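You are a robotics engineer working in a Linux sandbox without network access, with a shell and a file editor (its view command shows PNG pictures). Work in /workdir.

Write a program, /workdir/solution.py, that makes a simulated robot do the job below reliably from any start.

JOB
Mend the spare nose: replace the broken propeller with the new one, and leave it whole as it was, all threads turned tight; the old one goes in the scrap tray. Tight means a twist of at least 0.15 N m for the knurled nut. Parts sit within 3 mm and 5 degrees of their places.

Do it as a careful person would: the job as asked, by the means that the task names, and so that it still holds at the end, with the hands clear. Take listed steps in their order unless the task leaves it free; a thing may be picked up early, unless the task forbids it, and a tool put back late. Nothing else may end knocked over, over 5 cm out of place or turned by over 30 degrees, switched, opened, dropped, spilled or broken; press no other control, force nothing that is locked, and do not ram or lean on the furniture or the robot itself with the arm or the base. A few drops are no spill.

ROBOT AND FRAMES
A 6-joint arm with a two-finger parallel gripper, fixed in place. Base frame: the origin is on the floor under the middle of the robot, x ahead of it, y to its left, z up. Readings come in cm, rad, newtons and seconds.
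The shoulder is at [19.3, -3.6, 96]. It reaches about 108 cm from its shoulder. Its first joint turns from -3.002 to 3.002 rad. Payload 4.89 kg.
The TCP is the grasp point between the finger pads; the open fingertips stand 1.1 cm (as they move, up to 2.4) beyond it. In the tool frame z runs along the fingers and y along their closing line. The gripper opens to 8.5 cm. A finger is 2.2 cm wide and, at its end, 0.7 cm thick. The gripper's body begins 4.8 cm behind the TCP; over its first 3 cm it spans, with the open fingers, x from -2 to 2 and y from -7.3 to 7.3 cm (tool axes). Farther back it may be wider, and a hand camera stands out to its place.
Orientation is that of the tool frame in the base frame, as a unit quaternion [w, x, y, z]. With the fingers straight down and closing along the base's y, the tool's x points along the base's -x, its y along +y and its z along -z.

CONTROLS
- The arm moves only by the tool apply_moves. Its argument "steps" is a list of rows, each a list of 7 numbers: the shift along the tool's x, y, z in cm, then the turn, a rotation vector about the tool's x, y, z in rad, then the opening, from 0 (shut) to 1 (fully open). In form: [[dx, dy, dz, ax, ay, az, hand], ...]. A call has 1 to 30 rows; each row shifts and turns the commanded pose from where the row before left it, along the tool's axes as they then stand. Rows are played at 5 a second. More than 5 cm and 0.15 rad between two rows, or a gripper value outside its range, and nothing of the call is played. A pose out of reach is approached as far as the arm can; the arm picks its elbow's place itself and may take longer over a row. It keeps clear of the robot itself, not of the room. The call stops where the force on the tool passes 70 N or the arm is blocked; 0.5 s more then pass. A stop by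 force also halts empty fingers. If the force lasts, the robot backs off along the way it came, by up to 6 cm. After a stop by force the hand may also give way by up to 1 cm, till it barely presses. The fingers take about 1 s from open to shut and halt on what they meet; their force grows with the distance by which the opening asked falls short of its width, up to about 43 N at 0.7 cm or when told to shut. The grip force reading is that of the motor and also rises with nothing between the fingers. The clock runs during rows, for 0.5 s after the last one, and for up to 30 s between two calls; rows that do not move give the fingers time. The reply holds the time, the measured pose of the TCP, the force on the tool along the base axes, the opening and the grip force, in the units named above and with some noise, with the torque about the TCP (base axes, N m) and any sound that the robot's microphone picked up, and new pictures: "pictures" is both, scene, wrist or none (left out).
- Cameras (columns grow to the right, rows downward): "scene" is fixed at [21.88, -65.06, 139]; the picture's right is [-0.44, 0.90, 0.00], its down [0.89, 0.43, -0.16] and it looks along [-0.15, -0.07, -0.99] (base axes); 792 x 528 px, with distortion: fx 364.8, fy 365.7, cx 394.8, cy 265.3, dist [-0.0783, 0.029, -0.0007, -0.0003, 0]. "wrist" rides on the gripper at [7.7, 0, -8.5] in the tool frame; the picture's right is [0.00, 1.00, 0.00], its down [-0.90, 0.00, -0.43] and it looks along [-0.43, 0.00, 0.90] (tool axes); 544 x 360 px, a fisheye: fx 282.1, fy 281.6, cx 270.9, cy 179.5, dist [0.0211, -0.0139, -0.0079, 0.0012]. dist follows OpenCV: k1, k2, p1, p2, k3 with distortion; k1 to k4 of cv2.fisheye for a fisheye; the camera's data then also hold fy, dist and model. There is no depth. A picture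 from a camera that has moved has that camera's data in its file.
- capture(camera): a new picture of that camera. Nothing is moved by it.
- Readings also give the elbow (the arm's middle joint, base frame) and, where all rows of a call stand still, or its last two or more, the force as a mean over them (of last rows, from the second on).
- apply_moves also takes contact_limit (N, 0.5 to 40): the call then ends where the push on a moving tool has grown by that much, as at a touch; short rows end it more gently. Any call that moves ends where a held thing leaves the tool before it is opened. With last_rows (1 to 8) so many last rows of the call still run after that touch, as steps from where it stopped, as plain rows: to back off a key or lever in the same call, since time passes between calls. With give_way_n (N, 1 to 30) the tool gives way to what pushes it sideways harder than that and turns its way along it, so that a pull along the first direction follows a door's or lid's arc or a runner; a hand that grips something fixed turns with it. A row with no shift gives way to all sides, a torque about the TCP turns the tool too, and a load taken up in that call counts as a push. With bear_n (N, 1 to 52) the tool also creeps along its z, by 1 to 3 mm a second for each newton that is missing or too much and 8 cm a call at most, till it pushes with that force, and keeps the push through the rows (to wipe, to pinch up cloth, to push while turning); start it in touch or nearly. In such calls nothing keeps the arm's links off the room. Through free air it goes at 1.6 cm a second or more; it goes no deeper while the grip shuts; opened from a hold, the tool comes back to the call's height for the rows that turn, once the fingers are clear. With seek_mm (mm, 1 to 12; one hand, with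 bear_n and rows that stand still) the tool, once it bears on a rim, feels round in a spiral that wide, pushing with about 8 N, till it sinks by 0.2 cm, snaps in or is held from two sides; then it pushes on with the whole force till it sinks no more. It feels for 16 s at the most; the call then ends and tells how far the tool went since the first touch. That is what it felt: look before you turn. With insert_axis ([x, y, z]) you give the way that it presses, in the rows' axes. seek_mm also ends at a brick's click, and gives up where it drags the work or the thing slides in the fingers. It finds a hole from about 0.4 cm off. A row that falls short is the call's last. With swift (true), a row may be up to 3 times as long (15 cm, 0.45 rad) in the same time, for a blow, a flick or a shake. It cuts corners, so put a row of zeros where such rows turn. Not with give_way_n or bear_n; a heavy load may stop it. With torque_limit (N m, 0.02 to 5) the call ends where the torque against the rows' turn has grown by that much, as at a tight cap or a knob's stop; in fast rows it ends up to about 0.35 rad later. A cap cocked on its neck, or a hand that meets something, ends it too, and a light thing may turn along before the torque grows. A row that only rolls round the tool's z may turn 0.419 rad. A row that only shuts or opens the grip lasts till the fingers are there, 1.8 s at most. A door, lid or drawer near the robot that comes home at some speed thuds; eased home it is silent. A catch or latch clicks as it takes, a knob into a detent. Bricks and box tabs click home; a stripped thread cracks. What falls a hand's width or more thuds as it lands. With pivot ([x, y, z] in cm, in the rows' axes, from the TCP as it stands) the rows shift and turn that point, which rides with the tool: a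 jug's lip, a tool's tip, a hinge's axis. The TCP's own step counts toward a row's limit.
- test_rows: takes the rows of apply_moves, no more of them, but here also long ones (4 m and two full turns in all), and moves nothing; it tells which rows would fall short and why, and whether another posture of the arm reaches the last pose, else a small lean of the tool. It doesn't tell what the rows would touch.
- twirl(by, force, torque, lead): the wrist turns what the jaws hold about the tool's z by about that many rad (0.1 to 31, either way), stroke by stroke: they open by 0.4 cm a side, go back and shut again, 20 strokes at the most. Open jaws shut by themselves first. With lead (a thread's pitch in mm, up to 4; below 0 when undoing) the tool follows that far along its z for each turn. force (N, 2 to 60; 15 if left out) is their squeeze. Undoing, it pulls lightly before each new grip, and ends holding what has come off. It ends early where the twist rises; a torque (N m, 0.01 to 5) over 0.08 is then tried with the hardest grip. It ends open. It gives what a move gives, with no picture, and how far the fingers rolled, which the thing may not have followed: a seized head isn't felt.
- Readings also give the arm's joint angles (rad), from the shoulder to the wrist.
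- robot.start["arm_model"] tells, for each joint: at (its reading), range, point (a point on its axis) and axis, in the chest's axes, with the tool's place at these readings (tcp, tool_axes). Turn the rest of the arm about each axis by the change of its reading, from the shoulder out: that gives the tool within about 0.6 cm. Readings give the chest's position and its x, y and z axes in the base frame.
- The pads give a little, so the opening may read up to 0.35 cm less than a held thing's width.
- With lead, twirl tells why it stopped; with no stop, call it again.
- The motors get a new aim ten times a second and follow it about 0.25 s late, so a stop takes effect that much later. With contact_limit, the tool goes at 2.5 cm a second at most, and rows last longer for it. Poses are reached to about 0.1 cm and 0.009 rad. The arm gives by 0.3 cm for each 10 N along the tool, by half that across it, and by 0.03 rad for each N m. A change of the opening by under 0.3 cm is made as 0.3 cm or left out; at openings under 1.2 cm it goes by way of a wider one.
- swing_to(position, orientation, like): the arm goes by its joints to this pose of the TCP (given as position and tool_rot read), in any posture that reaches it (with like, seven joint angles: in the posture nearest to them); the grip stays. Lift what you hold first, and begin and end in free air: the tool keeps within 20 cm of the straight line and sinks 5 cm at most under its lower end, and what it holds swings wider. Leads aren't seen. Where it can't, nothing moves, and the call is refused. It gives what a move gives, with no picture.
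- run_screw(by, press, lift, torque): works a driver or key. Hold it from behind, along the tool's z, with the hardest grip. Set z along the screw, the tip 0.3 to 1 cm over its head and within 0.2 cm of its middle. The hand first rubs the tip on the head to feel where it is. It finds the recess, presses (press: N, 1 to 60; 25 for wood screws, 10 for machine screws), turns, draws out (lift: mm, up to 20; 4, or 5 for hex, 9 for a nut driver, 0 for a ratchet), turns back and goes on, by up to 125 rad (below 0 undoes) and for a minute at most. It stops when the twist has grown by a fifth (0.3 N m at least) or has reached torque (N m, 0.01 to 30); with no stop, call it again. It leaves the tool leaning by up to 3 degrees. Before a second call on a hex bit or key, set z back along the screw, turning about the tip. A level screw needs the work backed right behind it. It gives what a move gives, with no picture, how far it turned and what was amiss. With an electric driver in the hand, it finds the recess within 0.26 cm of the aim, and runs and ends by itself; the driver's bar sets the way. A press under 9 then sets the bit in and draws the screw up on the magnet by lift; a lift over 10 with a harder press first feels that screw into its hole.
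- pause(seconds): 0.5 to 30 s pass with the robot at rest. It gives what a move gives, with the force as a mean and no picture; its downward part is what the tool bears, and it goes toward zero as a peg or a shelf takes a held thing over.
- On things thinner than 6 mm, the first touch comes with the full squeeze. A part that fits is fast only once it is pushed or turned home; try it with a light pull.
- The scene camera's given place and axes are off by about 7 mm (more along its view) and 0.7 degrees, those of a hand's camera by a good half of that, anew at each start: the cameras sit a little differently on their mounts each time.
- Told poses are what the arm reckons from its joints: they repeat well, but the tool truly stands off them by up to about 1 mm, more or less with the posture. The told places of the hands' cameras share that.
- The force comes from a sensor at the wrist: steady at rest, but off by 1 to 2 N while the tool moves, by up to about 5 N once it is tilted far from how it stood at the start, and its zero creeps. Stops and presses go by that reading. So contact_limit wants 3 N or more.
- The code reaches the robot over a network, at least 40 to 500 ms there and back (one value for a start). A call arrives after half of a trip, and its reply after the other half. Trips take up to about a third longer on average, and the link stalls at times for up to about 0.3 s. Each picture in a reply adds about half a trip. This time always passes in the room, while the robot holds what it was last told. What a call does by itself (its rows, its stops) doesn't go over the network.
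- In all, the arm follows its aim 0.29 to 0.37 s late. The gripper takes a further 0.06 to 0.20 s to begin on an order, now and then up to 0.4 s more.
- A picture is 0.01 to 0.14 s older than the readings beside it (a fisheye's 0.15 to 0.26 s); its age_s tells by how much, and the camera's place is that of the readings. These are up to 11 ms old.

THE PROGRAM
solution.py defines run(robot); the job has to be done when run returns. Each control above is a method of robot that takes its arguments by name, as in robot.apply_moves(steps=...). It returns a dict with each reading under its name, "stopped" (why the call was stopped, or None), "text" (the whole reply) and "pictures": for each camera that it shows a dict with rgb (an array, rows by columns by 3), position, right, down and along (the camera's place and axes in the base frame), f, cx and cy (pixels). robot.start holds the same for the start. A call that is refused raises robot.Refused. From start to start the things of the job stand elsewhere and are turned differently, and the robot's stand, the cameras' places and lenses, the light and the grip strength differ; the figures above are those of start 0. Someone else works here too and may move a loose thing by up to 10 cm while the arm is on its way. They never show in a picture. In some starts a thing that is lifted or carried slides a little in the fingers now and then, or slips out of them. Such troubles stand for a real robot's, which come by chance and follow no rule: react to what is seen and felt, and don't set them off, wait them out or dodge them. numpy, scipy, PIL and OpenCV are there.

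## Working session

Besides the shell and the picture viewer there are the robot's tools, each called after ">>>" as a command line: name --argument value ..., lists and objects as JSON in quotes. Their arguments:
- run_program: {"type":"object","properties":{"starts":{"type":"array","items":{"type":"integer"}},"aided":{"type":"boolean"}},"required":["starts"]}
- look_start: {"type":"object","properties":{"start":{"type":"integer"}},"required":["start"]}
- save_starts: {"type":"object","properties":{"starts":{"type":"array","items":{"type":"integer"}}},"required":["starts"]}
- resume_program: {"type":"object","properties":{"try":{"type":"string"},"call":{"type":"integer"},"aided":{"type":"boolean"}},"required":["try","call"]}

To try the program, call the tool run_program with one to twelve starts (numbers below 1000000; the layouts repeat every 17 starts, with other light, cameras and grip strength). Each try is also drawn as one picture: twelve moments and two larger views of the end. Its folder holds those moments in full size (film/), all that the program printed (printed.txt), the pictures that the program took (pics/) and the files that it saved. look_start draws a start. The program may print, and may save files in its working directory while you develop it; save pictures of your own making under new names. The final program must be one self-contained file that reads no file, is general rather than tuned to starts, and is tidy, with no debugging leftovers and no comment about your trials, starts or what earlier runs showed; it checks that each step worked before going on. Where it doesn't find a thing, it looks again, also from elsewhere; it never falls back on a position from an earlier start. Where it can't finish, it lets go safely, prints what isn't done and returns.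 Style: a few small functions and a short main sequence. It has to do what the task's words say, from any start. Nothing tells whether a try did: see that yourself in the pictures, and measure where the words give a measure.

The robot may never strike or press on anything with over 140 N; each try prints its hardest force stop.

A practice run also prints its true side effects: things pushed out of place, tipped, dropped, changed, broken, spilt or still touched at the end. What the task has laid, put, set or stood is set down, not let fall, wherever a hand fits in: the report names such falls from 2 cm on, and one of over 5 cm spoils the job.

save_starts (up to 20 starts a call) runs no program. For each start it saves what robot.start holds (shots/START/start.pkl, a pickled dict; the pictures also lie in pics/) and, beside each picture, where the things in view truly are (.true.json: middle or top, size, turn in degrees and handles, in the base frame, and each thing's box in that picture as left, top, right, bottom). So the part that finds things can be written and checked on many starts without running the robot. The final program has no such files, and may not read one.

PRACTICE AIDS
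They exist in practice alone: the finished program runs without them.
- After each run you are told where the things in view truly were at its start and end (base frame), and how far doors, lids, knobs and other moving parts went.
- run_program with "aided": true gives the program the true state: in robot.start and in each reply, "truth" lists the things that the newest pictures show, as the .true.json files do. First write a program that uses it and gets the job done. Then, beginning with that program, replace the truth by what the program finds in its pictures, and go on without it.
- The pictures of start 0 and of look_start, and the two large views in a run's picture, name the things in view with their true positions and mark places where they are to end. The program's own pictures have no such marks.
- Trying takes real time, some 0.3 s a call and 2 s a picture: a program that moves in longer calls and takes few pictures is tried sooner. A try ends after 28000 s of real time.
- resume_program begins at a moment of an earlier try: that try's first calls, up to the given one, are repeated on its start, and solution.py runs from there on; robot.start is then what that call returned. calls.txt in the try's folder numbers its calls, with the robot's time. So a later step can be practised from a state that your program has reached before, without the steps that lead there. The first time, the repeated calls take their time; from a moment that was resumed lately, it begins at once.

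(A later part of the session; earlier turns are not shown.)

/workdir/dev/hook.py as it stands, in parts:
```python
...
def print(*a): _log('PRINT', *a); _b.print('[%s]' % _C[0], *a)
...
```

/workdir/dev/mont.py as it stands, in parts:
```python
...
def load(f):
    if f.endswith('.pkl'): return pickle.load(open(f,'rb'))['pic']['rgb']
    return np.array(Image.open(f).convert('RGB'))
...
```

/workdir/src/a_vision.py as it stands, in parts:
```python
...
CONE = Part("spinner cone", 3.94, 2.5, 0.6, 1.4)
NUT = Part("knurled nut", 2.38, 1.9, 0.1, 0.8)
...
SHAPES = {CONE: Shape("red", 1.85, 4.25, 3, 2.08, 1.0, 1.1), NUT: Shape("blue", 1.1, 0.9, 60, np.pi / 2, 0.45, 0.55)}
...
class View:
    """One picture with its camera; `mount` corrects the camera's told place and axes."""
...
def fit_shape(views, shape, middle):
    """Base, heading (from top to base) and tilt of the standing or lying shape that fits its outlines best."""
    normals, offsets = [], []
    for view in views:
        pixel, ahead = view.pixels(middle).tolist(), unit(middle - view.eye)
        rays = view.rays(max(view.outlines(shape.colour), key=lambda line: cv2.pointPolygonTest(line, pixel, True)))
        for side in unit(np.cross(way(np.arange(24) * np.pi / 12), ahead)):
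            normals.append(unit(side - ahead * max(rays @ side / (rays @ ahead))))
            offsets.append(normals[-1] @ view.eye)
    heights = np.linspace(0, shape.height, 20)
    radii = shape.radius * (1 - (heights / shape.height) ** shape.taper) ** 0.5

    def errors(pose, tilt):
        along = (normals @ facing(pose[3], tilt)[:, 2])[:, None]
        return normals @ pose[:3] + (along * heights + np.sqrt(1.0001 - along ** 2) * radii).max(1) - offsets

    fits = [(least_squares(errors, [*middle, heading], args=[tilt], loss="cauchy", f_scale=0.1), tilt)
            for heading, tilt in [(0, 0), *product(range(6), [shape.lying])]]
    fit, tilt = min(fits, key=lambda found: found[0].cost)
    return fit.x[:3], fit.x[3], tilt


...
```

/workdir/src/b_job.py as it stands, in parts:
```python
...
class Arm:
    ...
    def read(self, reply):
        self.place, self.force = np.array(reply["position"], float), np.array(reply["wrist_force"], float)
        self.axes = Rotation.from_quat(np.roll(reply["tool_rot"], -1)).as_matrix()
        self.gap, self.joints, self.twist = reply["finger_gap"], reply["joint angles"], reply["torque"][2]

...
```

```bash
cd /workdir && awk '/GRASP spinner/{f=1} /MEASURE_SHAFT/{f=0} f' runs/055_start317/log.txt | grep -v "  pic \|  test " | cut -c1-170 | awk '/#267/{f=1} f' | grep -v "^  #.*q7 [-0-9.]* $" | head -60; sed -n '/#76 /,/#90 /p' runs/055_start317/log.txt | cut -c1-170; cat dev/plan_cone.py dev/drops.py
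```

```text
  #267 apply 486.1 [2.41, -75.8, 83.21] [0.0, -0.1, -0.2] -0.14 3.88 q7 0.8 {'contact_limit': 10}
  #268 apply 489.6 [7.74, -75.77, 80.45] [-0.7, -0.6, -1.4] -0.09 3.88 q7 0.9 {'contact_limit': 5}
  #269 apply 495.5 [7.77, -75.77, 76.93] [0.0, -0.4, 0.2] -0.14 3.88 q7 0.9 {'contact_limit': 4}
SIGHT spinner cone [  9.44 -75.98  74.56] 
 -> sight [ 17.83 -74.39  73.56] [0. 0. 0.]
    truth [17.0, -74.7, 75.7] [72.1, 79.2] 130.0 119
FIT_SHAPE ['red' '1.85' '4.25' '3' '2.08' '1.0' '1.1'] [ 17.83 -74.39  74.96] 
 -> fit_shape (array([ 19.04, -73.95,  76.2 ]), np.float64(0.3468569660063312), 2.08)
BEST_STANCE spinner cone {'liked': 0.45}
 -> best_stance (np.float64(0.3468569660063312), 0.45)
GRASP spinner cone [ 18.22 -74.25  74.31] [0.35 0.45] 
  #288 apply 527.8 [14.68, -75.44, 84.17] [-0.4, 0.1, 0.3] -0.1 5.44 q7 -2.1 {'contact_limit': 10}
  #289 apply 531.4 [17.21, -74.67, 78.79] [-0.9, 0.5, 0.1] -0.12 5.44 q7 -2.1 {'contact_limit': 5}
  #290 apply 534.5 [17.78, -74.31, 77.42] [-0.8, 0.1, 0.3] -0.11 5.44 q7 -2.1 {'contact_limit': 4}
LOWER [  8.05 -76.13  76.43] 
  #301 apply 548.0 [16.39, -75.26, 83.78] [-1.0, -0.1, 1.4] -0.02 3.88 q7 -1.3 {'contact_limit': 10}
PRINT spinner cone: something is in the way
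PARK spinner cone 
LOWER [  9.44 -75.98  74.56] 
  #308 apply 561.6 [11.62, -73.76, 86.6] [0.4, -0.8, 0.5] -0.01 3.88 q7 0.7 {'contact_limit': 10}
  #309 apply 565.2 [9.66, -75.74, 81.17] [0.4, -1.0, 0.7] -0.03 3.88 q7 0.7 {'contact_limit': 5}
  #310 apply 569.1 [9.7, -75.63, 78.99] [0.2, -1.3, 1.1] -0.02 3.88 q7 0.7 {'contact_limit': 4}
SIGHT spinner cone [  9.44 -75.98  74.56] 
 -> sight [  9.82 -76.16  75.17] [0. 0. 0.]
    truth [10.2, -75.7, 76.5] [73.0, 80.0] -22.0 119
FIT_SHAPE ['red' '1.85' '4.25' '3' '2.08' '1.0' '1.1'] [  9.82 -76.16  76.57] 
 -> fit_shape (array([  8.99, -77.16,  77.36]), np.float64(4.028254548085636), 2.08)
BEST_STANCE spinner cone {'liked': 0.45}
 -> best_stance (np.float64(4.028254548085636), 0.45)
GRASP spinner cone [  9.54 -76.48  75.47] [4.03 0.45] 
  #326 apply 594.4 [11.94, -73.6, 85.34] [0.2, -0.8, 0.5] -0.02 5.44 q7 0.6 {'contact_limit': 10}
  #327 apply 598.0 [10.23, -75.64, 79.98] [0.3, -0.9, 0.4] -0.01 5.44 q7 0.6 {'contact_limit': 5}
  #328 apply 601.1 [9.84, -76.2, 78.55] [0.5, -1.1, 0.5] -0.04 5.44 q7 0.6 {'contact_limit': 4}
LOWER [ 10.84 -76.06  76.43] 
  #337 apply 615.4 [2.4, -75.7, 83.12] [-0.4, -0.1, -0.9] -0.15 4.0 q7 0.8 {'contact_limit': 10}
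  #338 apply 618.8 [7.78, -75.91, 80.34] [-1.4, -0.4, -1.0] -0.1 4.0 q7 0.8 {'contact_limit': 5}
  #339 apply 624.2 [7.82, -75.81, 77.2] [-0.2, -0.4, 0.4] -0.13 4.0 q7 0.8 {'contact_limit': 4}
SIGHT spinner cone [  9.44 -75.98  74.56] 
 -> sight [  6.9  -75.52  74.48] [0. 0. 0.]
    truth [6.4, -75.6, 76.8] [73.8, 79.9] -120.0 21
FIT_SHAPE ['red' '1.85' '4.25' '3' '2.08' '1.0' '1.1'] [  6.9  -75.52  75.88] 
 -> fit_shape (array([  6.97, -75.51,  74.36]), np.float64(0.0), 0)
BEST_STANCE spinner cone 
 -> best_stance (np.float64(-0.2617993877991496), 0)
GRASP spinner cone [  6.9  -75.52  74.48] [-0.26  0.  ] 0.0 {'feel': False}
  #355 apply 654.4 [6.89, -75.5, 84.86] [-0.2, 0.0, 0.4] -0.01 5.44 q7 -1.5 {'contact_limit': 10}
  #356 apply 657.9 [6.87, -75.53, 78.91] [-0.5, -0.4, 0.2] -0.02 5.44 q7 -1.5 {'contact_limit': 5}
  #357 apply 661.1 [6.87, -75.5, 77.38] [0.0, -0.8, 0.4] -0.03 5.44 q7 -1.5 {'contact_limit': 4}
PARK spinner cone 
LOWER [  9.44 -75.98  74.56] 
  #365 apply 675.5 [9.4, -76.04, 86.85] [-0.5, -0.6, 0.6] -0.02 3.92 q7 0.6 {'contact_limit': 10}
  #366 apply 678.8 [9.53, -76.0, 81.01] [-0.6, -0.1, 0.8] -0.01 3.92 q7 0.7 {'contact_limit': 5}
  #367 apply 683.9 [9.54, -75.97, 78.21] [-0.2, -0.7, 0.5] -0.01 3.92 q7 0.7 {'contact_limit': 4}
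GRASP spinner cone [  8.44 -77.15  74.58] [-0.52  0.  ] 0.0 {'feel': False}
  #599 apply 1417.6 [8.44, -77.22, 84.88] [0.3, -0.3, 0.1] -0.03 5.52 q7 -1.2 {'contact_limit': 10}
  #600 apply 1421.0 [8.52, -77.08, 78.84] [0.1, -0.1, 0.4] -0.04 5.52 q7 -1.2 {'contact_limit': 5}
  #601 apply 1423.9 [8.46, -77.21, 77.41] [-0.3, -0.1, 0.0] -0.02 5.52 q7 -1.2 {'contact_limit': 4}
FIT spinner cone {'proud': 0.15}
  #609 apply 1435.9 [23.96, -81.93, 93.01] [-0.3, 0.1, 0.3] -0.04 4.0 q7 0.8 {'contact_limit': 10}
  #610 apply 1437.9 [24.04, -81.98, 90.86] [-0.2, -0.6, 0.3] -0.03 4.0 q7 0.8 {'contact_limit': 5}
  #76 apply 122.9 [14.77, -78.45, 81.32] [0.1, -0.2, -0.2] 0.01 3.88 q7 1.4 
  #78 apply 125.1 [14.74, -78.44, 92.78] [0.3, 0.3, -0.8] -0.02 3.88 q7 1.3 
LOWER [ 10.81 -76.05  76.16] 
  #81 apply 127.8 [2.53, -75.63, 92.72] [0.2, -0.3, -0.4] -0.02 3.88 q7 1.4 
  #83 apply 132.8 [2.49, -75.57, 82.96] [0.1, -0.5, -1.1] -0.1 3.88 q7 0.8 {'contact_limit': 10}
  #84 apply 136.3 [7.84, -75.86, 80.29] [-0.1, 0.1, -0.9] -0.17 3.88 q7 0.9 {'contact_limit': 5}
  #85 apply 141.8 [7.87, -75.9, 77.11] [0.2, -0.7, 0.3] -0.09 3.88 q7 0.9 {'contact_limit': 4}
  #86 apply 143.6 [7.88, -75.9, 77.11] [0.1, -0.2, -0.6] -0.12 5.04 q7 0.9 
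  #87 apply 146.3 [4.31, -75.7, 78.9] [0.4, 0.0, -1.5] -0.14 5.04 q7 0.8 
  #89 apply 148.9 [4.32, -75.7, 92.72] [-0.1, -0.3, -0.3] -0.02 5.04 q7 1.4 
SIGHT spinner cone [  9.44 -75.98  74.56] 
  #91 apply 154.4 [9.46, -75.95, 92.77] [-0.3, -0.6, 0.2] -0.01 8.52 q7 -1.6 
  pic 19
  #94 apply 159.9 [17.22, -77.23, 92.73] [-0.5, 0.1, 0.2] -0.02 8.52 q7 1.6 
  pic 20
  #97 apply 165.7 [17.23, -77.23, 92.72] [-0.4, 0.2, 0.5] -0.02 8.52 q7 -1.6 
  pic 21
 -> sight [ 17.33 -77.44  74.68] [0. 0. 0.]
    truth [16.7, -77.0, 75.9] [72.3, 79.4] -177.0 135
FIT_SHAPE ['red' '1.85' '4.25' '3' '2.08' '1.0' '1.1'] [ 17.33 -77.44  76.08] 
 -> fit_shape (array([ 18.28, -78.29,  77.14]), np.float64(5.533093045413143), 2.08)
BEST_STANCE spinner cone {'liked': 0.45}
 -> best_stance (np.float64(5.533093045413143), 0.45)
GRASP spinner cone [ 17.64 -77.69  75.25] [5.53 0.45] 
  #100 apply 168.0 [17.23, -77.23, 92.72] [-0.4, -0.1, 0.4] -0.01 5.44 q7 -1.6 
  #102 apply 170.2 [14.9, -75.15, 92.78] [0.1, -1.0, 0.0] -0.02 5.44 q7 -0.9 
  #104 apply 174.5 [14.92, -75.18, 85.15] [0.0, -0.4, 0.3] -0.05 5.44 q7 -1.0 {'contact_limit': 10}
  #105 apply 178.0 [16.86, -76.94, 79.74] [-0.1, -0.7, -0.4] -0.03 5.44 q7 -0.9 {'contact_limit': 5}
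  #106 apply 181.2 [17.35, -77.39, 78.34] [-0.1, -0.8, 0.1] -0.01 5.44 q7 -0.9 {'contact_limit': 4}
  #107 apply 183.1 [17.33, -77.4, 78.36] [-0.1, -0.9, 0.2] -0.02 3.96 q7 -0.9 
  #108 apply 185.9 [16.09, -76.24, 81.92] [-0.2, -1.0, -1.1] -0.01 3.96 q7 -0.9 
  #110 apply 188.1 [16.02, -76.22, 92.75] [-0.1, -0.3, -0.6] -0.04 3.96 q7 -0.9 
LOWER [ 10.84 -76.06  76.43] 
  #113 apply 192.9 [2.32, -75.64, 92.76] [0.4, -0.4, -0.1] -0.02 3.96 q7 1.4 
  #115 apply 197.9 [2.49, -75.75, 83.22] [-0.1, -0.4, -0.8] -0.1 3.96 q7 0.8 {'contact_limit': 10}
  #116 apply 201.2 [7.86, -75.81, 80.31] [-0.4, 0.1, -0.9] -0.17 3.96 q7 0.9 {'contact_limit': 5}
  #117 apply 207.0 [7.69, -75.84, 77.1] [0.1, -0.6, 0.0] -0.11 3.96 q7 0.9 {'contact_limit': 4}
  #118 apply 208.5 [7.69, -75.85, 77.1] [-0.1, -0.5, -0.6] -0.09 5.12 q7 0.8 
  #119 apply 211.3 [4.1, -75.63, 78.85] [0.6, -0.4, -1.1] -0.12 5.12 q7 0.8 
  #121 apply 213.9 [4.15, -75.61, 92.8] [-0.1, -0.1, -0.3] -0.03 5.12 q7 1.4 
SIGHT spinner cone [  9.44 -75.98  74.56] 
  #123 apply 219.4 [9.45, -75.98, 92.84] [-0.3, -0.2, 0.0] 0.0 8.52 q7 -1.6 
  pic 22
  #126 apply 224.9 [18.3, -73.01, 92.8] [-0.2, 0.0, 0.0] -0.04 8.52 q7 1.6 
  pic 23
  #129 apply 230.7 [18.32, -72.98, 92.78] [-0.3, 0.0, -0.1] -0.02 8.52 q7 -1.6 
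  pic 24
 -> sight [ 18.7  -72.84  73.82] [0. 0. 0.]
    truth [17.9, -73.3, 75.7] [72.4, 79.0] -54.0 122
FIT_SHAPE ['red' '1.85' '4.25' '3' '2.08' '1.0' '1.1'] [ 18.7  -72.84  75.22] 
 -> fit_shape (array([ 19.84, -72.23,  76.33]), np.float64(0.4937778015291757), 2.08)
BEST_STANCE spinner cone {'liked': 0.45}
 -> best_stance (np.float64(0.4937778015291757), 0.45)
GRASP spinner cone [ 19.07 -72.64  74.45] [0.49 0.45] 
  #132 apply 232.8 [18.32, -72.98, 92.77] [-0.3, 0.0, 0.3] -0.03 5.44 q7 -1.6 
  #134 apply 234.6 [15.81, -74.38, 92.79] [0.3, 0.1, 0.4] -0.01 5.44 q7 -2.1 
  #136 apply 239.0 [15.81, -74.46, 84.31] [-0.1, 0.2, -0.4] -0.1 5.44 q7 -2.3 {'contact_limit': 10}
  #137 apply 242.6 [18.02, -73.2, 79.05] [-1.3, 1.1, 2.9] -0.15 5.44 q7 -2.3 {'contact_limit': 5}
  #138 apply 243.9 [18.03, -73.19, 79.05] [-0.9, 1.2, 1.3] -0.1 5.44 q7 -2.2 {'contact_limit': 4}
  #139 apply 245.0 [18.04, -73.2, 79.22] [-0.5, 0.4, -0.1] -0.13 5.44 q7 -2.2 
PRINT spinner cone: something is in the way of the fingers
  #140 apply 246.8 [17.92, -72.87, 79.11] [-3.9, 11.9, -1.0] -0.06 6.48 q7 -2.3 
  #141 apply 249.5 [16.49, -74.03, 82.86] [-0.2, 0.5, -0.5] -0.13 6.64 q7 -2.3 
  #143 apply 251.3 [16.49, -74.0, 92.79] [0.1, 0.0, 0.0] -0.03 6.64 q7 -2.1 
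SIGHT spinner cone [ 18.7  -72.84  73.82] 
  #145 apply 253.2 [18.72, -72.8, 92.76] [0.0, -0.6, 0.1] -0.01 8.52 q7 -1.6 
  pic 25
  #148 apply 258.9 [18.69, -72.81, 92.73] [-0.5, -0.2, 0.5] -0.01 8.52 q7 1.6 
  pic 26
 -> sight [ 18.69 -72.83  73.91] [0. 0. 0.]
    truth [17.9, -73.3, 75.7] [72.4, 79.0] -54.0 122
FIT_SHAPE ['red' '1.85' '4.25' '3' '2.08' '1.0' '1.1'] [ 18.69 -72.83  75.31] 
 -> fit_shape (array([ 19.85, -72.24,  76.43]), np.float64(0.4852736605630097), 2.08)
BEST_STANCE spinner cone {'liked': 0.45}
 -> best_stance (np.float64(0.4852736605630097), 0)
GRASP spinner cone [ 19.07 -72.64  74.55] [0.49 0.  ] 
  #151 apply 261.2 [18.69, -72.81, 92.74] [-0.3, -0.3, 0.9] 0.0 5.44 q7 1.6 
  #153 apply 267.4 [19.03, -72.68, 92.78] [0.2, 0.0, 0.1] -0.02 5.44 q7 -2.1 
  #155 apply 271.7 [19.07, -72.64, 84.89] [-0.1, -0.4, 0.6] 0.0 5.44 q7 -2.1 {'contact_limit': 10}
  #156 apply 275.0 [19.09, -72.58, 78.94] [-0.2, 0.2, 0.0] -0.02 5.44 q7 -2.1 {'contact_limit': 5}
  #157 apply 278.2 [19.06, -72.68, 77.35] [0.4, 0.4, 0.6] 0.01 5.44 q7 -2.1 {'contact_limit': 4}
  #158 apply 280.1 [19.09, -72.65, 77.37] [2.3, 0.0, 0.6] 0.1 3.88 q7 -2.1 
  #159 apply 282.9 [19.02, -72.65, 81.38] [-0.1, -0.2, -0.4] -0.04 3.88 q7 -2.1 
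  #161 apply 285.1 [19.01, -72.71, 92.75] [0.5, -0.1, -0.2] -0.06 3.84 q7 -2.1 
LOWER [ 10.69 -76.05  75.83] 
  #164 apply 291.7 [2.83, -75.6, 92.72] [0.2, 0.1, 0.1] -0.03 3.84 q7 1.4 
  #166 apply 296.5 [2.8, -75.54, 83.42] [-0.1, 0.1, -1.0] -0.17 3.84 q7 0.8 {'contact_limit': 10}
  #167 apply 300.1 [8.22, -75.9, 80.56] [-0.4, -0.1, -1.0] -0.15 3.84 q7 0.9 {'contact_limit': 5}
  #168 apply 306.0 [8.12, -75.88, 77.18] [-0.2, -0.4, 0.3] -0.14 3.84 q7 0.9 {'contact_limit': 4}
  #169 apply 307.8 [8.12, -75.88, 77.19] [-0.5, 0.3, -0.2] -0.2 5.04 q7 0.9 
  #170 apply 310.5 [4.55, -75.71, 78.96] [0.4, -0.2, -1.3] -0.14 5.04 q7 0.8 
  #172 apply 313.1 [4.57, -75.73, 92.73] [-0.6, -0.2, 0.0] -0.02 5.04 q7 1.4 
SIGHT spinner cone [  9.44 -75.98  74.56] 
  #174 apply 318.6 [9.39, -76.01, 92.77] [-0.4, -0.1, -0.5] -0.01 8.52 q7 -1.6 
  pic 27
  #177 apply 324.1 [14.67, -78.96, 92.68] [-0.3, -0.1, 0.5] -0.03 8.52 q7 1.6 
  pic 28
  #180 apply 329.9 [14.7, -78.94, 92.76] [0.1, -0.7, -0.2] -0.03 8.52 q7 -1.6 
  pic 29
 -> sight [ 14.57 -79.16  74.62] [0. 0. 0.]
    truth [14.4, -78.6, 75.7] [72.4, 78.9] 122.0 120
FIT_SHAPE ['red' '1.85' '4.25' '3' '2.08' '1.0' '1.1'] [ 14.57 -79.16  76.02] 
 -> fit_shape (array([ 14.59, -80.48,  76.67]), np.float64(4.743256126567802), 2.08)
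BEST_STANCE spinner cone {'liked': 0.45}
 -> best_stance (np.float64(4.743256126567802), 0.25)
GRASP spinner cone [ 14.57 -79.61  74.78] [4.74 0.25] 
  #183 apply 332.2 [14.7, -78.94, 92.77] [-0.3, -0.7, 0.2] -0.03 5.44 q7 -1.6 
  #185 apply 335.4 [14.44, -77.76, 92.72] [-0.2, -0.6, 0.0] -0.03 5.44 q7 -0.1 
  #187 apply 339.6 [14.47, -77.76, 85.1] [0.0, -0.5, 0.3] -0.02 5.44 q7 -0.1 {'contact_limit': 10}
  #188 apply 343.2 [14.52, -79.19, 79.5] [-0.1, -0.3, 0.3] 0.0 5.44 q7 -0.1 {'contact_limit': 5}
PRINT spinner cone: something is in the way of the hand
  #189 apply 344.8 [14.52, -79.19, 79.52] [-0.1, -0.6, 0.4] -0.02 6.64 q7 -0.1 
  #190 apply 347.5 [14.49, -78.22, 83.37] [0.3, -0.4, 0.1] -0.03 6.64 q7 -0.1 
  #192 apply 349.1 [14.53, -78.24, 92.84] [-0.6, 0.0, -0.6] -0.04 6.64 q7 -0.1 
SIGHT spinner cone [ 14.57 -79.16  74.62] 
  #194 apply 352.4 [14.59, -79.19, 92.73] [-0.2, 0.0, -0.3] -0.03 8.52 q7 -1.6 
  pic 30
  #197 apply 358.1 [14.55, -79.15, 92.69] [-0.3, 0.6, -0.2] -0.02 8.52 q7 1.6 
  pic 31
 -> sight [ 14.58 -79.16  74.63] [0. 0. 0.]
    truth [14.4, -78.6, 75.7] [72.4, 78.9] 122.0 120
FIT_SHAPE ['red' '1.85' '4.25' '3' '2.08' '1.0' '1.1'] [ 14.58 -79.16  76.03] 
 -> fit_shape (array([ 14.6 , -80.47,  76.6 ]), np.float64(4.7466149388360215), 2.08)
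BEST_STANCE spinner cone {'liked': 0.45}
 -> best_stance (np.float64(4.7466149388360215), 0.45)
GRASP spinner cone [ 14.57 -79.6   74.71] [4.75 0.45] 
  #200 apply 360.4 [14.55, -79.16, 92.7] [-0.2, 0.8, -0.1] -0.02 5.44 q7 1.6 
  #202 apply 363.9 [14.43, -75.92, 92.79] [-0.4, -0.4, 0.1] 0.0 5.44 q7 -0.1 
  #204 apply 368.3 [14.47, -75.83, 84.52] [0.3, -1.3, 0.2] -0.01 5.44 q7 -0.1 {'contact_limit': 10}
  #205 apply 371.6 [14.51, -78.56, 79.24] [0.1, -0.9, 0.6] -0.01 5.44 q7 -0.1 {'contact_limit': 5}
  #206 apply 373.4 [14.51, -78.75, 78.91] [-0.1, -0.2, 0.4] -0.01 5.44 q7 -0.1 {'contact_limit': 4}
  #207 apply 374.6 [14.5, -78.76, 79.16] [0.1, -1.0, -0.3] -0.01 5.44 q7 -0.1 
PRINT spinner cone: something is in the way of the fingers
  #208 apply 376.3 [14.46, -78.76, 79.16] [-1.5, -1.2, -0.4] -0.02 6.6 q7 -0.1 
  #209 apply 379.1 [14.47, -76.96, 82.74] [0.2, -1.4, -0.7] -0.03 6.64 q7 -0.1 
  #211 apply 380.9 [14.47, -76.91, 92.71] [0.2, -0.6, -0.6] -0.03 6.64 q7 -0.1 
SIGHT spinner cone [ 14.58 -79.16  74.63] 
  #213 apply 384.1 [14.58, -79.18, 92.72] [0.0, 0.1, 0.1] -0.01 8.52 q7 -1.6 
  pic 32
  #216 apply 389.9 [14.56, -79.22, 92.74] [-0.5, -0.1, 0.0] -0.02 8.52 q7 1.6 
  pic 33
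 -> sight [ 14.55 -79.17  74.65] [0. 0. 0.]
    truth [14.4, -78.6, 75.7] [72.4, 78.9] 122.0 120
FIT_SHAPE ['red' '1.85' '4.25' '3' '2.08' '1.0' '1.1'] [ 14.55 -79.17  76.05] 
 -> fit_shape (array([ 14.57, -80.48,  76.61]), np.float64(4.748536837710863), 2.08)
BEST_STANCE spinner cone {'liked': 0.45}
 -> best_stance (np.float64(4.748536837710863), 0)
GRASP spinner cone [ 14.54 -79.6   74.72] [4.75 0.  ] 
  #219 apply 392.0 [14.57, -79.22, 92.74] [-0.1, 0.1, 0.0] -0.02 5.44 q7 1.6 
  #221 apply 395.4 [14.54, -79.58, 92.72] [-0.3, -0.1, 0.3] -0.02 5.44 q7 -0.1 
  #223 apply 399.6 [14.59, -79.55, 85.05] [-0.6, -0.6, 0.6] -0.04 5.44 q7 -0.1 {'contact_limit': 10}
  #224 apply 403.0 [14.47, -79.59, 79.01] [-0.3, -0.3, 0.5] -0.02 5.44 q7 -0.1 {'contact_limit': 5}
  #225 apply 405.7 [14.46, -79.62, 77.9] [-0.5, -0.3, 0.5] -0.04 5.44 q7 -0.1 {'contact_limit': 4}
  #226 apply 406.9 [14.49, -79.6, 78.1] [-0.1, -0.2, 0.5] -0.02 5.44 q7 -0.1 
  #227 apply 408.8 [14.49, -79.6, 78.11] [0.2, 0.1, 0.5] -0.03 3.88 q7 -0.1 
  #228 apply 411.6 [14.47, -79.63, 82.17] [0.3, 0.2, -0.3] -0.04 3.88 q7 -0.1 
  #230 apply 413.8 [14.53, -79.55, 92.75] [0.0, -0.4, -0.1] -0.02 3.88 q7 -0.1 
LOWER [ 10.69 -76.05  75.83] 
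  #233 apply 417.3 [2.77, -75.61, 92.72] [0.2, -0.6, 0.0] -0.02 3.88 q7 1.4 
  #235 apply 422.2 [2.86, -75.7, 83.41] [-0.1, -0.4, -1.1] -0.1 3.88 q7 0.8 {'contact_limit': 10}
< truncated lines 221-416 >
...06 1.88 q7 0.8 
  test would fall short: row 2 (row 2: joint 3 at its end (1 is at the shoulder); short by 8.0 cm and 0.14 rad; no cl
  test would fall short: row 2 (row 2: joint 3 at its end (1 is at the shoulder); short by 4.0 cm and 0.07 rad; no cl
  #447 apply 988.6 [5.14, -86.5, 103.2] [0.7, -0.6, 0.2] -0.03 1.88 q7 1.0 
  pic 46
  test would fall short: row 1, 2 (row 1: joint 3 at its end (1 is at the shoulder); short by 1.9 cm and 0.506 rad; n
  test would fall short: row 1, 2 (row 1: joint 3 at its end (1 is at the shoulder); short by 0.9 cm and 0.384 rad; n
  #452 apply 992.1 [5.13, -86.49, 103.19] [0.6, -0.3, -0.3] -0.06 1.88 q7 -0.3 
  pic 47
FIND_TRAY [  5.08 -90.6   75.32] 14 
 -> find_tray Box(middle=array([  5.08, -90.6 ,  75.32]), heading=np.float64(2.5656340004316642), size=(24.5, 9.5, 2.6))
LOWER [  3.27 -89.43  74.42] 
  #456 apply 995.2 [3.18, -89.51, 91.24] [-0.5, -0.1, 0.0] -0.02 1.88 q7 -1.2 
  #458 apply 999.0 [3.33, -89.42, 84.57] [-0.1, -0.5, 0.2] -0.02 1.88 q7 -1.2 {'contact_limit': 10}
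  #459 apply 1002.6 [3.28, -89.36, 78.41] [-0.3, -0.4, 0.2] -0.04 1.88 q7 -1.2 {'contact_limit': 5}
  #460 apply 1005.9 [3.27, -89.37, 76.83] [-0.2, -0.5, 0.2] -0.02 1.88 q7 -1.2 {'contact_limit': 4}
  #461 apply 1007.7 [3.28, -89.37, 76.83] [0.2, -0.4, 0.1] -0.01 3.12 q7 -1.2 
  #462 apply 1010.4 [3.31, -89.37, 80.81] [-0.3, -0.4, -1.0] -0.03 3.12 q7 -1.2 
  #464 apply 1012.3 [3.26, -89.3, 93.02] [-0.3, -0.4, -0.7] -0.05 3.12 q7 -1.2 
SIGHT broken propeller [  3.27 -89.43  74.42] 
  #466 apply 1013.9 [3.28, -89.53, 92.96] [0.0, -0.7, -0.1] -0.03 8.52 q7 -1.6 
  pic 48
  #469 apply 1020.0 [3.28, -89.49, 92.99] [0.2, -0.3, 0.2] -0.01 8.52 q7 1.6 
  pic 49
 -> sight [  3.34 -89.21  74.29] [ 7.65 -4.99 -0.43]
    truth [4.4, -90.0, 74.9] [74.4, 75.4] -33.0 0
SIGHT new propeller [ 31.15 -67.73  75.71] 
  #472 apply 1027.0 [31.19, -67.8, 93.02] [-0.7, -0.8, -0.1] -0.03 8.52 q7 -1.6 
  pic 50
  #475 apply 1032.8 [31.2, -67.82, 92.98] [0.0, -0.6, -0.1] -0.02 8.52 q7 1.6 
  pic 51
 -> sight [ 31.14 -67.73  75.72] [ 6.46 -6.45 -0.03]
    truth [31.0, -67.8, 76.5] [76.0, 77.0] -45.0 0
BEST_STANCE new propeller 
 -> best_stance (np.float64(-0.7851126348939941), 0)
GRASP new propeller [ 31.14 -67.73  75.72] [-0.79  0.  ] -0.003553032157268095 {'feel': np.False_}
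  #478 apply 1035.2 [31.2, -67.82, 92.98] [-0.1, -1.1, 0.1] -0.03 3.4 q7 1.6 
  #480 apply 1039.4 [31.17, -67.72, 93.02] [-0.2, -0.5, -0.3] -0.03 3.4 q7 -0.6 
  #482 apply 1043.4 [31.15, -67.62, 85.77] [0.1, -0.4, 0.3] -0.04 3.4 q7 -0.6 {'contact_limit': 10}
  #483 apply 1046.8 [31.18, -67.84, 79.76] [-0.4, -0.3, 0.3] -0.03 3.4 q7 -0.6 {'contact_limit': 5}
  #484 apply 1049.7 [31.06, -67.8, 78.25] [-0.1, -0.2, -0.2] -0.02 3.4 q7 -0.6 {'contact_limit': 4}
  #485 apply 1051.7 [31.06, -67.8, 78.26] [0.2, 0.1, -0.4] -0.03 1.88 q7 -0.6 
FIT new propeller 
  #486 apply 1054.4 [31.07, -67.75, 82.26] [0.2, -0.3, -0.6] -0.04 1.88 q7 -0.6 
  #488 apply 1056.5 [31.07, -67.77, 91.27] [-0.1, -0.5, -1.1] -0.04 1.88 q7 -0.6 
  #490 apply 1059.9 [24.08, -82.0, 91.24] [0.1, -0.3, -0.2] -0.03 1.88 q7 0.8 
  #492 apply 1061.1 [23.97, -81.96, 91.23] [0.3, -0.5, 0.1] -0.02 1.88 q7 0.8 {'contact_limit': 10}
  #493 apply 1062.5 [24.07, -82.0, 90.53] [-0.2, -0.7, 0.4] -0.03 1.88 q7 0.8 {'contact_limit': 5}
  #494 apply 1065.7 [24.02, -82.02, 89.07] [-0.6, 0.0, 0.2] -0.03 1.88 q7 0.8 {'contact_limit': 4}
  #495 apply 1072.7 [23.93, -81.92, 85.84] [0.8, -1.2, -0.1] -0.03 1.88 q7 0.8 {'bear_n': 6, 'seek_mm': 4} the tool went since the first touch: [-0.07, 0.08, 0.02] stoppe
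  #496 apply 1074.2 [23.93, -81.92, 85.84] [0.1, -0.5, -0.3] -0.03 3.12 q7 0.8 
  #497 apply 1077.0 [23.92, -81.92, 89.88] [-0.1, -0.4, -0.5] -0.04 3.12 q7 0.8 
  #499 apply 1078.2 [23.96, -81.79, 92.96] [0.0, -0.6, -0.6] -0.03 3.12 q7 0.8 
SIGHT new propeller [ 24.   -81.97  83.42] 
  #501 apply 1082.9 [23.97, -82.05, 92.99] [0.2, -0.4, -0.4] -0.02 8.52 q7 -1.6 
  pic 52
  #504 apply 1088.7 [23.95, -82.07, 92.97] [-0.4, -0.2, -0.3] -0.04 8.52 q7 1.6 
  pic 53
 -> sight [ 24.04 -81.84  83.15] [6.44 6.47 0.02]
    truth [23.9, -81.9, 83.9] [83.4, 84.4] -135.0 0
SIGHT washer [ 12.69 -72.73  74.56] 
  #507 apply 1094.3 [12.62, -72.69, 93.01] [0.7, -0.6, -0.4] -0.03 8.52 q7 -1.6 
  pic 54
  #510 apply 1100.6 [12.65, -72.7, 93.02] [-0.2, -0.7, -0.3] -0.04 8.52 q7 1.6 
  pic 55
 -> sight [ 12.77 -72.59  74.69] [0. 0. 0.]
    truth [12.7, -72.7, 75.1] [74.8, 75.5] -135.0 0
GRASP washer [ 12.77 -72.59  74.69] [-2.36  0.  ] 0.0 {'feel': np.True_}
  #512 apply 1103.3 [12.65, -72.7, 93.02] [-0.5, -0.3, -0.4] -0.02 3.6 q7 1.6 
  #514 apply 1105.8 [12.76, -72.67, 93.04] [-0.1, -0.4, -0.6] -0.03 3.6 q7 0.7 
  #516 apply 1110.2 [12.78, -72.66, 84.69] [-0.3, -0.4, -0.2] 0.0 3.6 q7 0.7 {'contact_limit': 10}
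  #517 apply 1113.8 [12.78, -72.58, 78.72] [-0.5, -0.4, 0.5] -0.03 3.6 q7 0.7 {'contact_limit': 5}
  #518 apply 1117.3 [12.79, -72.59, 77.08] [-0.4, -0.6, 1.4] -0.02 3.6 q7 0.7 {'contact_limit': 4}
  #519 apply 1118.5 [12.81, -72.6, 77.33] [-0.2, -0.2, 0.0] -0.05 3.6 q7 0.7 
  #520 apply 1120.4 [12.81, -72.6, 77.34] [0.0, -0.3, 0.0] -0.04 2.08 q7 0.7 
FIT washer 
  #521 apply 1123.2 [12.8, -72.56, 81.34] [-0.3, -0.6, -0.6] -0.02 2.08 q7 0.7 
  #523 apply 1125.2 [12.79, -72.67, 91.19] [-0.1, -0.2, -0.6] -0.03 2.08 q7 0.7 
  #525 apply 1127.8 [24.02, -81.84, 91.19] [-0.5, -0.3, -0.4] -0.03 2.08 q7 0.8 
  #527 apply 1129.1 [24.05, -82.02, 91.21] [-0.5, -0.2, -0.1] -0.04 2.08 q7 0.8 {'contact_limit': 10}
  #528 apply 1130.4 [23.95, -81.95, 90.55] [0.1, 0.0, 0.4] -0.03 2.08 q7 0.8 {'contact_limit': 5}
  #529 apply 1133.2 [24.01, -81.92, 89.4] [0.7, -0.1, 0.3] -0.03 2.08 q7 0.8 {'contact_limit': 4}
  #530 apply 1137.7 [24.02, -81.9, 86.95] [-0.1, -0.4, 1.4] -0.04 2.08 q7 0.8 {'bear_n': 6, 'seek_mm': 4} the tool went since the first touch: [0.02, 0.05, -2.47] stopped
  #531 apply 1139.3 [24.02, -81.9, 86.96] [-0.4, -0.1, 0.4] -0.03 3.28 q7 0.8 
  #532 apply 1142.0 [24.01, -81.89, 90.92] [-0.1, -0.5, -0.4] -0.05 3.28 q7 0.8 
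  #534 apply 1143.2 [24.01, -81.91, 93.02] [0.0, -0.8, -0.7] -0.02 3.28 q7 0.8 
SIGHT knurled nut [ 16.16 -69.26  74.56] 
  #536 apply 1147.7 [16.15, -69.31, 92.97] [0.7, -0.3, -0.3] -0.02 8.52 q7 -1.6 
  pic 56
  #539 apply 1153.4 [16.15, -69.31, 92.98] [-0.2, -0.3, -0.2] -0.03 8.52 q7 1.5 
  pic 57
 -> sight [ 16.24 -69.11  74.56] [0. 0. 0.]
    truth [16.1, -69.2, 75.3] [74.8, 75.8] 45.0 0
FIT_SHAPE ['blue' '1.1' '0.9' '60' '1.5707963267948966' '0.45' '0.55'] [ 16.24 -69.11  75.36] 
 -> fit_shape (array([ 16.23, -69.1 ,  74.93]), np.float64(0.0), 0)
GRASP knurled nut [ 16.24 -69.11  74.56] [-2.36  0.  ] 0.0 {'feel': np.True_}
  #541 apply 1155.6 [16.15, -69.3, 92.97] [-0.1, -0.2, -0.4] -0.02 3.92 q7 1.5 
  #542 apply 1157.7 [16.23, -69.07, 93.07] [-0.3, -0.4, -1.0] -0.05 3.92 q7 0.7 
  #543 apply 1162.3 [16.21, -69.08, 84.41] [0.0, 0.0, 0.3] -0.03 3.92 q7 0.7 {'contact_limit': 10}
  #544 apply 1165.6 [16.23, -69.03, 78.53] [0.0, -0.4, 0.2] -0.01 3.92 q7 0.7 {'contact_limit': 5}
  #545 apply 1169.0 [16.19, -69.05, 77.07] [0.2, -0.3, 0.9] -0.02 3.92 q7 0.7 {'contact_limit': 4}
  #546 apply 1170.1 [16.21, -69.05, 77.27] [-0.2, -0.6, 0.1] -0.02 3.92 q7 0.7 
  #547 apply 1172.3 [16.21, -69.05, 77.27] [0.1, -0.5, -0.2] -0.02 2.36 q7 0.7 
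FIT knurled nut {'proud': 0.6}
  #548 apply 1175.0 [16.25, -69.07, 81.33] [-0.1, -0.6, -1.0] -0.03 2.36 q7 0.7 
  #549 apply 1177.0 [16.18, -69.13, 91.16] [0.4, -0.1, -0.6] -0.03 2.36 q7 0.7 
  #551 apply 1179.6 [24.07, -81.9, 91.11] [-0.3, -0.4, -0.6] -0.02 2.36 q7 0.8 
  #553 apply 1180.8 [24.01, -81.99, 91.23] [-0.1, -0.5, -0.5] -0.02 2.36 q7 0.8 {'contact_limit': 10}
  #554 apply 1182.2 [23.97, -81.97, 90.48] [-0.3, -0.1, -0.1] -0.03 2.36 q7 0.8 {'contact_limit': 5}
  #555 apply 1184.9 [24.0, -81.98, 89.41] [0.4, -0.4, 0.2] -0.02 2.36 q7 0.8 {'contact_limit': 4}
  #556 apply 1190.3 [24.07, -81.86, 88.24] [0.1, 0.2, 0.4] -0.02 2.36 q7 0.8 {'bear_n': 6, 'seek_mm': 4} the tool went since the first touch: [0.07, 0.13, -1.18] stopped 
  #557 twirl 1255.8 [23.95, -81.95, 87.94] [-0.3, -0.6, -0.2] -0.03 3.6 q7 2.6 {'by': 25, 'force': 20, 'lead': 1, 'torque': 0.3} fingers rolled: 17.453 strokes: 7
  #558 twirl 1319.2 [23.95, -81.92, 87.7] [-0.2, -0.6, 0.1] -0.02 3.6 q7 2.6 {'by': 25, 'force': 20, 'lead': 1, 'torque': 0.3} fingers rolled: 15.708 strokes: 6
  #559 twirl 1355.4 [23.99, -81.88, 87.66] [0.0, -0.5, -0.3] -0.02 3.6 q7 0.0 {'by': 25, 'force': 20, 'lead': 1, 'torque': 0.3} fingers rolled: 4.485 strokes: 4 stopped: 
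  #560 apply 1356.8 [23.99, -81.88, 87.66] [0.1, -0.3, -0.5] -0.02 3.6 q7 0.0 
  #561 apply 1359.1 [24.0, -81.98, 87.6] [-0.1, -0.2, -0.1] -0.01 3.6 q7 0.8 
  #562 apply 1361.1 [23.97, -81.97, 87.62] [-0.9, 0.2, 0.1] -0.01 2.48 q7 0.8 
  #563 apply 1362.2 [23.97, -81.97, 87.62] [-0.3, -0.1, -0.3] 0.2 2.48 q7 0.8 
  #564 apply 1363.4 [23.97, -81.97, 87.61] [-0.3, -0.5, -0.3] 0.21 2.48 q7 0.9 
  #565 apply 1364.5 [23.97, -81.97, 87.61] [-0.5, -0.4, -0.2] 0.22 2.48 q7 0.9 
  #566 apply 1365.7 [23.97, -81.97, 87.61] [-0.4, -0.5, -0.1] 0.23 2.48 q7 0.9 
  #567 apply 1366.8 [23.97, -81.97, 87.61] [0.0, -0.7, -0.4] 0.24 2.48 q7 0.9 
  #568 apply 1368.0 [23.97, -81.97, 87.61] [-0.4, -0.6, -0.4] 0.24 2.48 q7 0.9 
  #569 apply 1369.1 [23.97, -81.97, 87.61] [-0.7, -0.8, -0.4] 0.23 2.48 q7 0.9 
  #570 apply 1370.3 [23.97, -81.97, 87.61] [-0.4, -0.3, -0.3] 0.25 2.48 q7 1.0 
  #571 apply 1371.4 [23.97, -81.97, 87.61] [-0.3, 0.1, -0.1] 0.25 2.48 q7 1.0 
  #572 apply 1372.6 [23.97, -81.97, 87.61] [-0.2, -0.6, 0.0] 0.26 2.48 q7 1.0 
  #573 apply 1373.7 [23.97, -81.97, 87.61] [0.0, -0.2, 0.4] 0.24 2.48 q7 1.0 
  #574 apply 1374.9 [23.97, -81.97, 87.61] [-0.4, -0.5, -0.2] 0.24 2.48 q7 1.0 
  #575 apply 1376.0 [23.97, -81.97, 87.61] [-0.4, -0.6, 0.1] 0.24 2.48 q7 1.0 
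  #576 apply 1377.2 [23.97, -81.97, 87.61] [-0.2, -0.5, -0.2] 0.24 2.48 q7 1.0 
  #577 apply 1378.3 [23.97, -81.97, 87.61] [-0.5, -0.2, 0.1] 0.38 2.48 q7 1.1 
  #578 apply 1380.1 [23.97, -81.97, 87.61] [-0.4, -0.1, 0.1] -0.03 3.64 q7 1.1 
  #579 apply 1382.8 [24.03, -81.99, 91.58] [-0.1, -0.5, -0.3] -0.05 3.64 q7 1.1 
  #581 apply 1384.0 [24.0, -82.01, 93.01] [-0.3, -0.4, -0.8] -0.06 3.64 q7 1.1 
SIGHT knurled nut [ 24.   -81.97  85.12] 
  #583 apply 1388.9 [23.99, -82.02, 93.04] [-0.1, -0.4, -0.6] -0.06 8.52 q7 -1.6 
  pic 58
  #586 apply 1394.6 [23.98, -82.04, 93.03] [-0.1, -0.5, 0.2] -0.03 8.52 q7 1.6 
  pic 59
 -> sight [ 24.07 -81.83  84.93] [0. 0. 0.]
    truth [24.0, -82.0, 85.6] [85.1, 86.1] 44.0 0
SIGHT spinner cone [  9.44 -75.98  74.56] 
  #589 apply 1400.2 [9.48, -75.87, 93.03] [0.2, -0.1, -0.4] -0.05 8.52 q7 -1.6 
  pic 60
  #592 apply 1406.0 [9.44, -75.93, 93.02] [0.2, -0.3, 0.2] -0.04 8.52 q7 1.6 
  pic 61
 -> sight [  8.44 -77.15  74.58] [0. 0. 0.]
    truth [8.3, -77.3, 77.1] [74.8, 79.4] 118.0 0
FIT_SHAPE ['red' '1.85' '4.25' '3' '2.08' '1.0' '1.1'] [  8.44 -77.15  75.98] 
 -> fit_shape (array([  8.45, -77.15,  74.51]), np.float64(0.0), 0)
BEST_STANCE spinner cone 
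 -> best_stance (np.float64(-0.5235987755982989), 0)
GRASP spinner cone [  8.44 -77.15  74.58] [-0.52  0.  ] 0.0 {'feel': False}
  #595 apply 1408.2 [9.44, -75.93, 93.02] [-0.1, -0.4, 0.1] -0.03 5.52 q7 1.6 
  #597 apply 1413.2 [8.47, -77.19, 93.03] [0.6, 0.3, 0.2] -0.03 5.52 q7 -1.2 
  #599 apply 1417.6 [8.44, -77.22, 84.88] [0.3, -0.3, 0.1] -0.03 5.52 q7 -1.2 {'contact_limit': 10}
  #600 apply 1421.0 [8.52, -77.08, 78.84] [0.1, -0.1, 0.4] -0.04 5.52 q7 -1.2 {'contact_limit': 5}
  #601 apply 1423.9 [8.46, -77.21, 77.41] [-0.3, -0.1, 0.0] -0.02 5.52 q7 -1.2 {'contact_limit': 4}
  #602 apply 1425.9 [8.46, -77.21, 77.41] [-0.1, -0.2, 0.2] -0.03 4.0 q7 -1.2 
FIT spinner cone {'proud': 0.15}
  #603 apply 1428.6 [8.46, -77.19, 81.47] [-0.1, -0.6, -0.9] -0.06 4.0 q7 -1.2 
  #605 apply 1430.9 [8.49, -77.14, 92.97] [0.1, -0.1, -0.6] -0.04 4.0 q7 -1.2 
  #607 apply 1434.7 [24.07, -81.99, 92.94] [-0.2, -0.1, -0.5] -0.03 4.0 q7 0.8 
  #609 apply 1435.9 [23.96, -81.93, 93.01] [-0.3, 0.1, 0.3] -0.04 4.0 q7 0.8 {'contact_limit': 10}
  #610 apply 1437.9 [24.04, -81.98, 90.86] [-0.2, -0.6, 0.3] -0.03 4.0 q7 0.8 {'contact_limit': 5}
  #611 apply 1443.9 [23.96, -82.01, 87.29] [0.0, -0.6, 1.1] -0.02 4.0 q7 0.8 {'contact_limit': 4}
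  #612 apply 1446.2 [23.94, -81.97, 87.14] [-2.5, 6.9, 26.4] -0.03 4.0 q7 0.8 {'bear_n': 27} heard: snap
  #613 apply 1447.4 [23.93, -81.97, 87.14] [-0.7, -1.3, 12.3] -0.02 4.0 q7 0.8 
  #614 apply 1449.6 [23.93, -81.97, 87.15] [0.5, -0.5, 0.1] -0.04 5.16 q7 0.8 
  #615 apply 1452.3 [23.97, -81.91, 90.47] [0.3, -0.1, -0.4] -0.04 5.16 q7 0.8 
  #617 apply 1453.5 [23.97, -81.92, 93.03] [-0.1, 0.0, -0.5] -0.05 5.16 q7 0.8 
SIGHT spinner cone [ 24.   -81.97  84.52] 
  #619 apply 1458.2 [23.97, -81.93, 92.99] [-0.1, -0.5, 0.0] -0.02 8.52 q7 -1.6 
  pic 62
  #622 apply 1463.9 [23.95, -81.95, 93.04] [0.1, 0.0, -0.7] -0.03 8.52 q7 1.6 
  pic 63
 -> sight [ 24.13 -81.84  84.27] [0. 0. 0.]
    truth [24.0, -82.0, 86.8] [84.5, 89.1] 13.0 0
PRINT The nose is mended.
  #624 apply 1465.4 [23.96, -81.95, 93.05] [0.2, -0.3, -0.9] -0.06 8.52 q7 1.6 
  #626 apply 1468.9 [23.31, -67.94, 106.91] [0.5, -0.6, 0.0] -0.05 8.52 q7 0.0 
  pic 64

def PLAN(job, rng):
    for k in range(5):
        _drop(job, CONE, job.tip, job.spots[CONE][0], rng); _recover(job, CONE, park)

def _truth(job, part):
    t = [v for n, v in _T.items() if part.name in n]
    if not t: return None
    t = t[0]; u = way(job.heading + np.pi / 2); u = u * np.sign(u @ (job.tip - job.spots[NUT][0])); v = np.cross(UP, u); d = np.array(t['centre']) - job.tip
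    return 'u %.1f v %.1f z %s tilt %s yaw %s' % (d @ u, d @ v, t['foot_top_z'], t.get('tilt'), t.get('yaw'))
def _drop(job, part, a, b, rng):
    arm = job.arm
    while not take(job, part, []):
        if arm.held: park(job, part)
    rise(job)
    if rng.random() < 0.5: a, b = b, a
    axes = facing(job.heading) @ DOWN if part not in (NEW, OLD) else facing(job.heading + rng.uniform(0, 1) * wrap(job.tray.heading - job.heading, np.pi)) @ DOWN
    arm.go(arm.within_reach(job.over(a), axes), axes)
    rows = arm.rows(arm.within_reach(job.over(b), axes), axes, 2, 0.14); k = int(rng.integers(1, len(rows)))
    rows = rows[:k + 2]
    for r in rows[k - 1:]: r[6] = (part.width + 1.2) / 8.5
    arm.held = None; arm.opening = rows[-1][6]
    arm.do('apply_moves', steps=rows); arm.stay()
    job.places[part] = at(arm.place, job.bench)
    _T.clear(); arm.look(at(arm.place, 104), arm.outward(arm.place))
    print('DROPPED', part.name, _truth(job, part))
def _recover(job, part, put):
    n = _C[0]
    move(job, part, put); _T.clear(); job.arm.look(job.over(job.places[part]), job.arm.outward(job.places[part]))
    print('   recovered in', _C[0] - n, _truth(job, part))
def _run(robot):
    rng = np.random.default_rng(int(robot.start['pictures']['scene']['rgb'].sum()))
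    job = Job(robot); survey(job)
    try: PLAN(job, rng)
    except Trouble as t: print('FAILED', t)
    withdraw(job)
```

View /workdir/runs/055_start317/film.png

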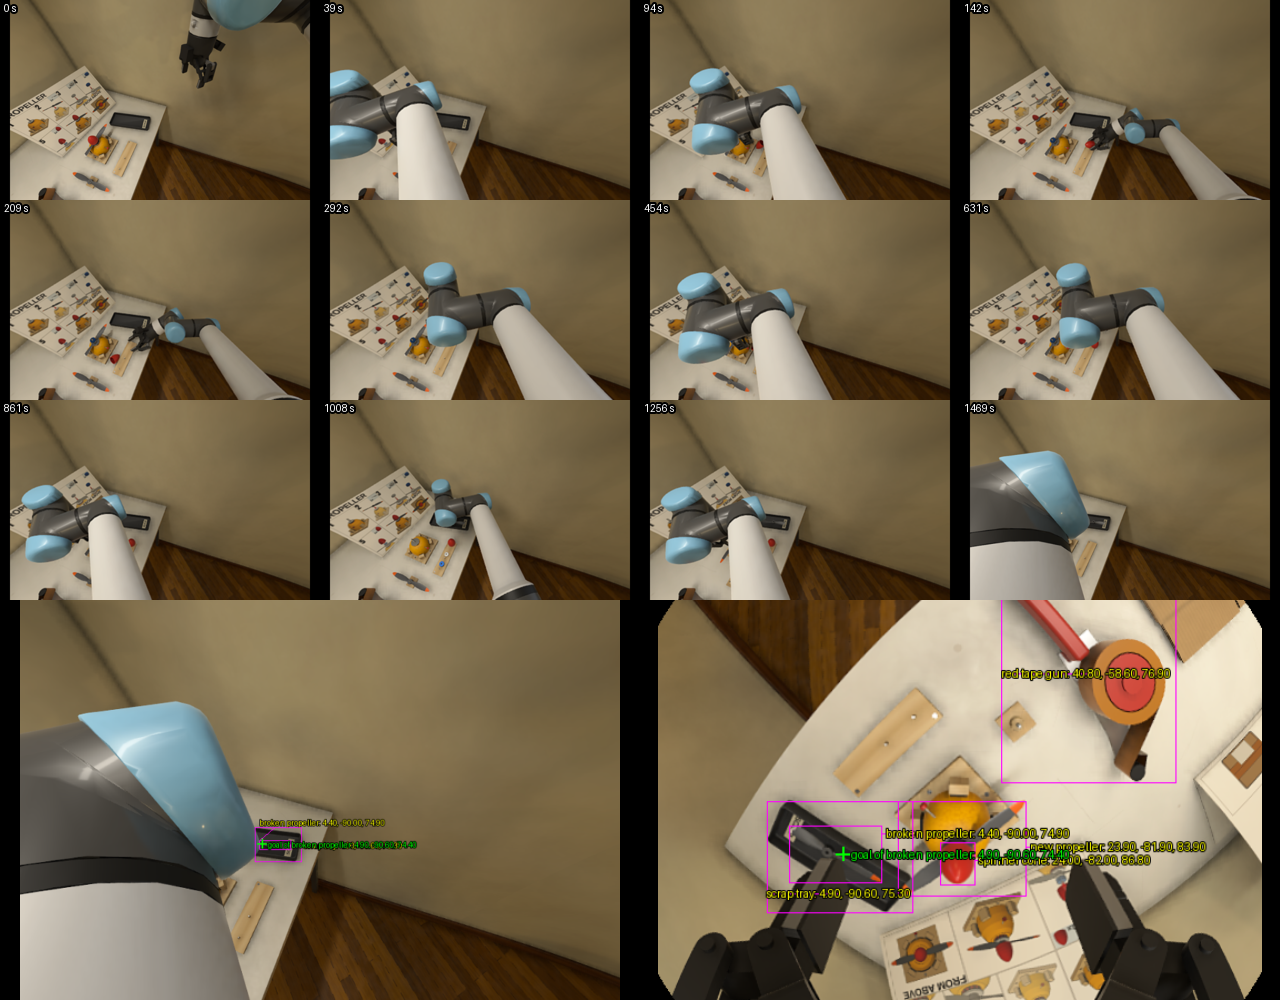

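```bash
cd /workdir && cat > /tmp/t.py <<'E'
import sys,pickle,glob,re,os,numpy as np
src=open('/workdir/src/a_vision.py').read()
exec(src.replace("[shape.lying]","[shape.lying, shape.lying + 0.28]"))
np.set_printoptions(precision=2,suppress=True)
import collections
res=collections.Counter()
for d in sorted(glob.glob('/workdir/runs/0[2345]*_start*')):
    if not os.path.exists(d+'/log.txt'): continue
    L=open(d+'/log.txt').read().split('\n'); pics=[]
    for i,l in enumerate(L):
        if l.startswith('  pic'): pics.append(int(l.split()[1]))
        if l.startswith('FIT_SHAPE') and L[i-1].startswith('    truth'):
            part=CONE if 'red' in l else NUT
            tt=float(L[i-1].split()[-1])
            if tt<5 and np.random.rand()<0.7: continue
            mid=np.array(re.findall(r'\[([^\]]*)\]',l)[-1].split(),float)
            vs=[]
            for n in pics[-2:]:
                p=pickle.load(open(d+'/%03d.pkl'%n,'rb')); vs.append(View(p['pic'],p['mount']))
            try: b,h,t=fit_shape(vs,SHAPES[part],mid)
            except Exception as e: print(d,e); continue
            res[part.name,int(round(tt/5)*5),int(np.degrees(t))]+=1
for k in sorted(res): print(k,res[k])
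E
timeout 550 python3 /tmp/t.py
```

```text
('knurled nut', 0, 0) 20
('knurled nut', 30, 0) 2
('knurled nut', 35, 0) 1
('knurled nut', 180, 0) 2
('spinner cone', 0, 0) 15
('spinner cone', 20, 0) 1
('spinner cone', 120, 119) 16
('spinner cone', 135, 135) 2
```

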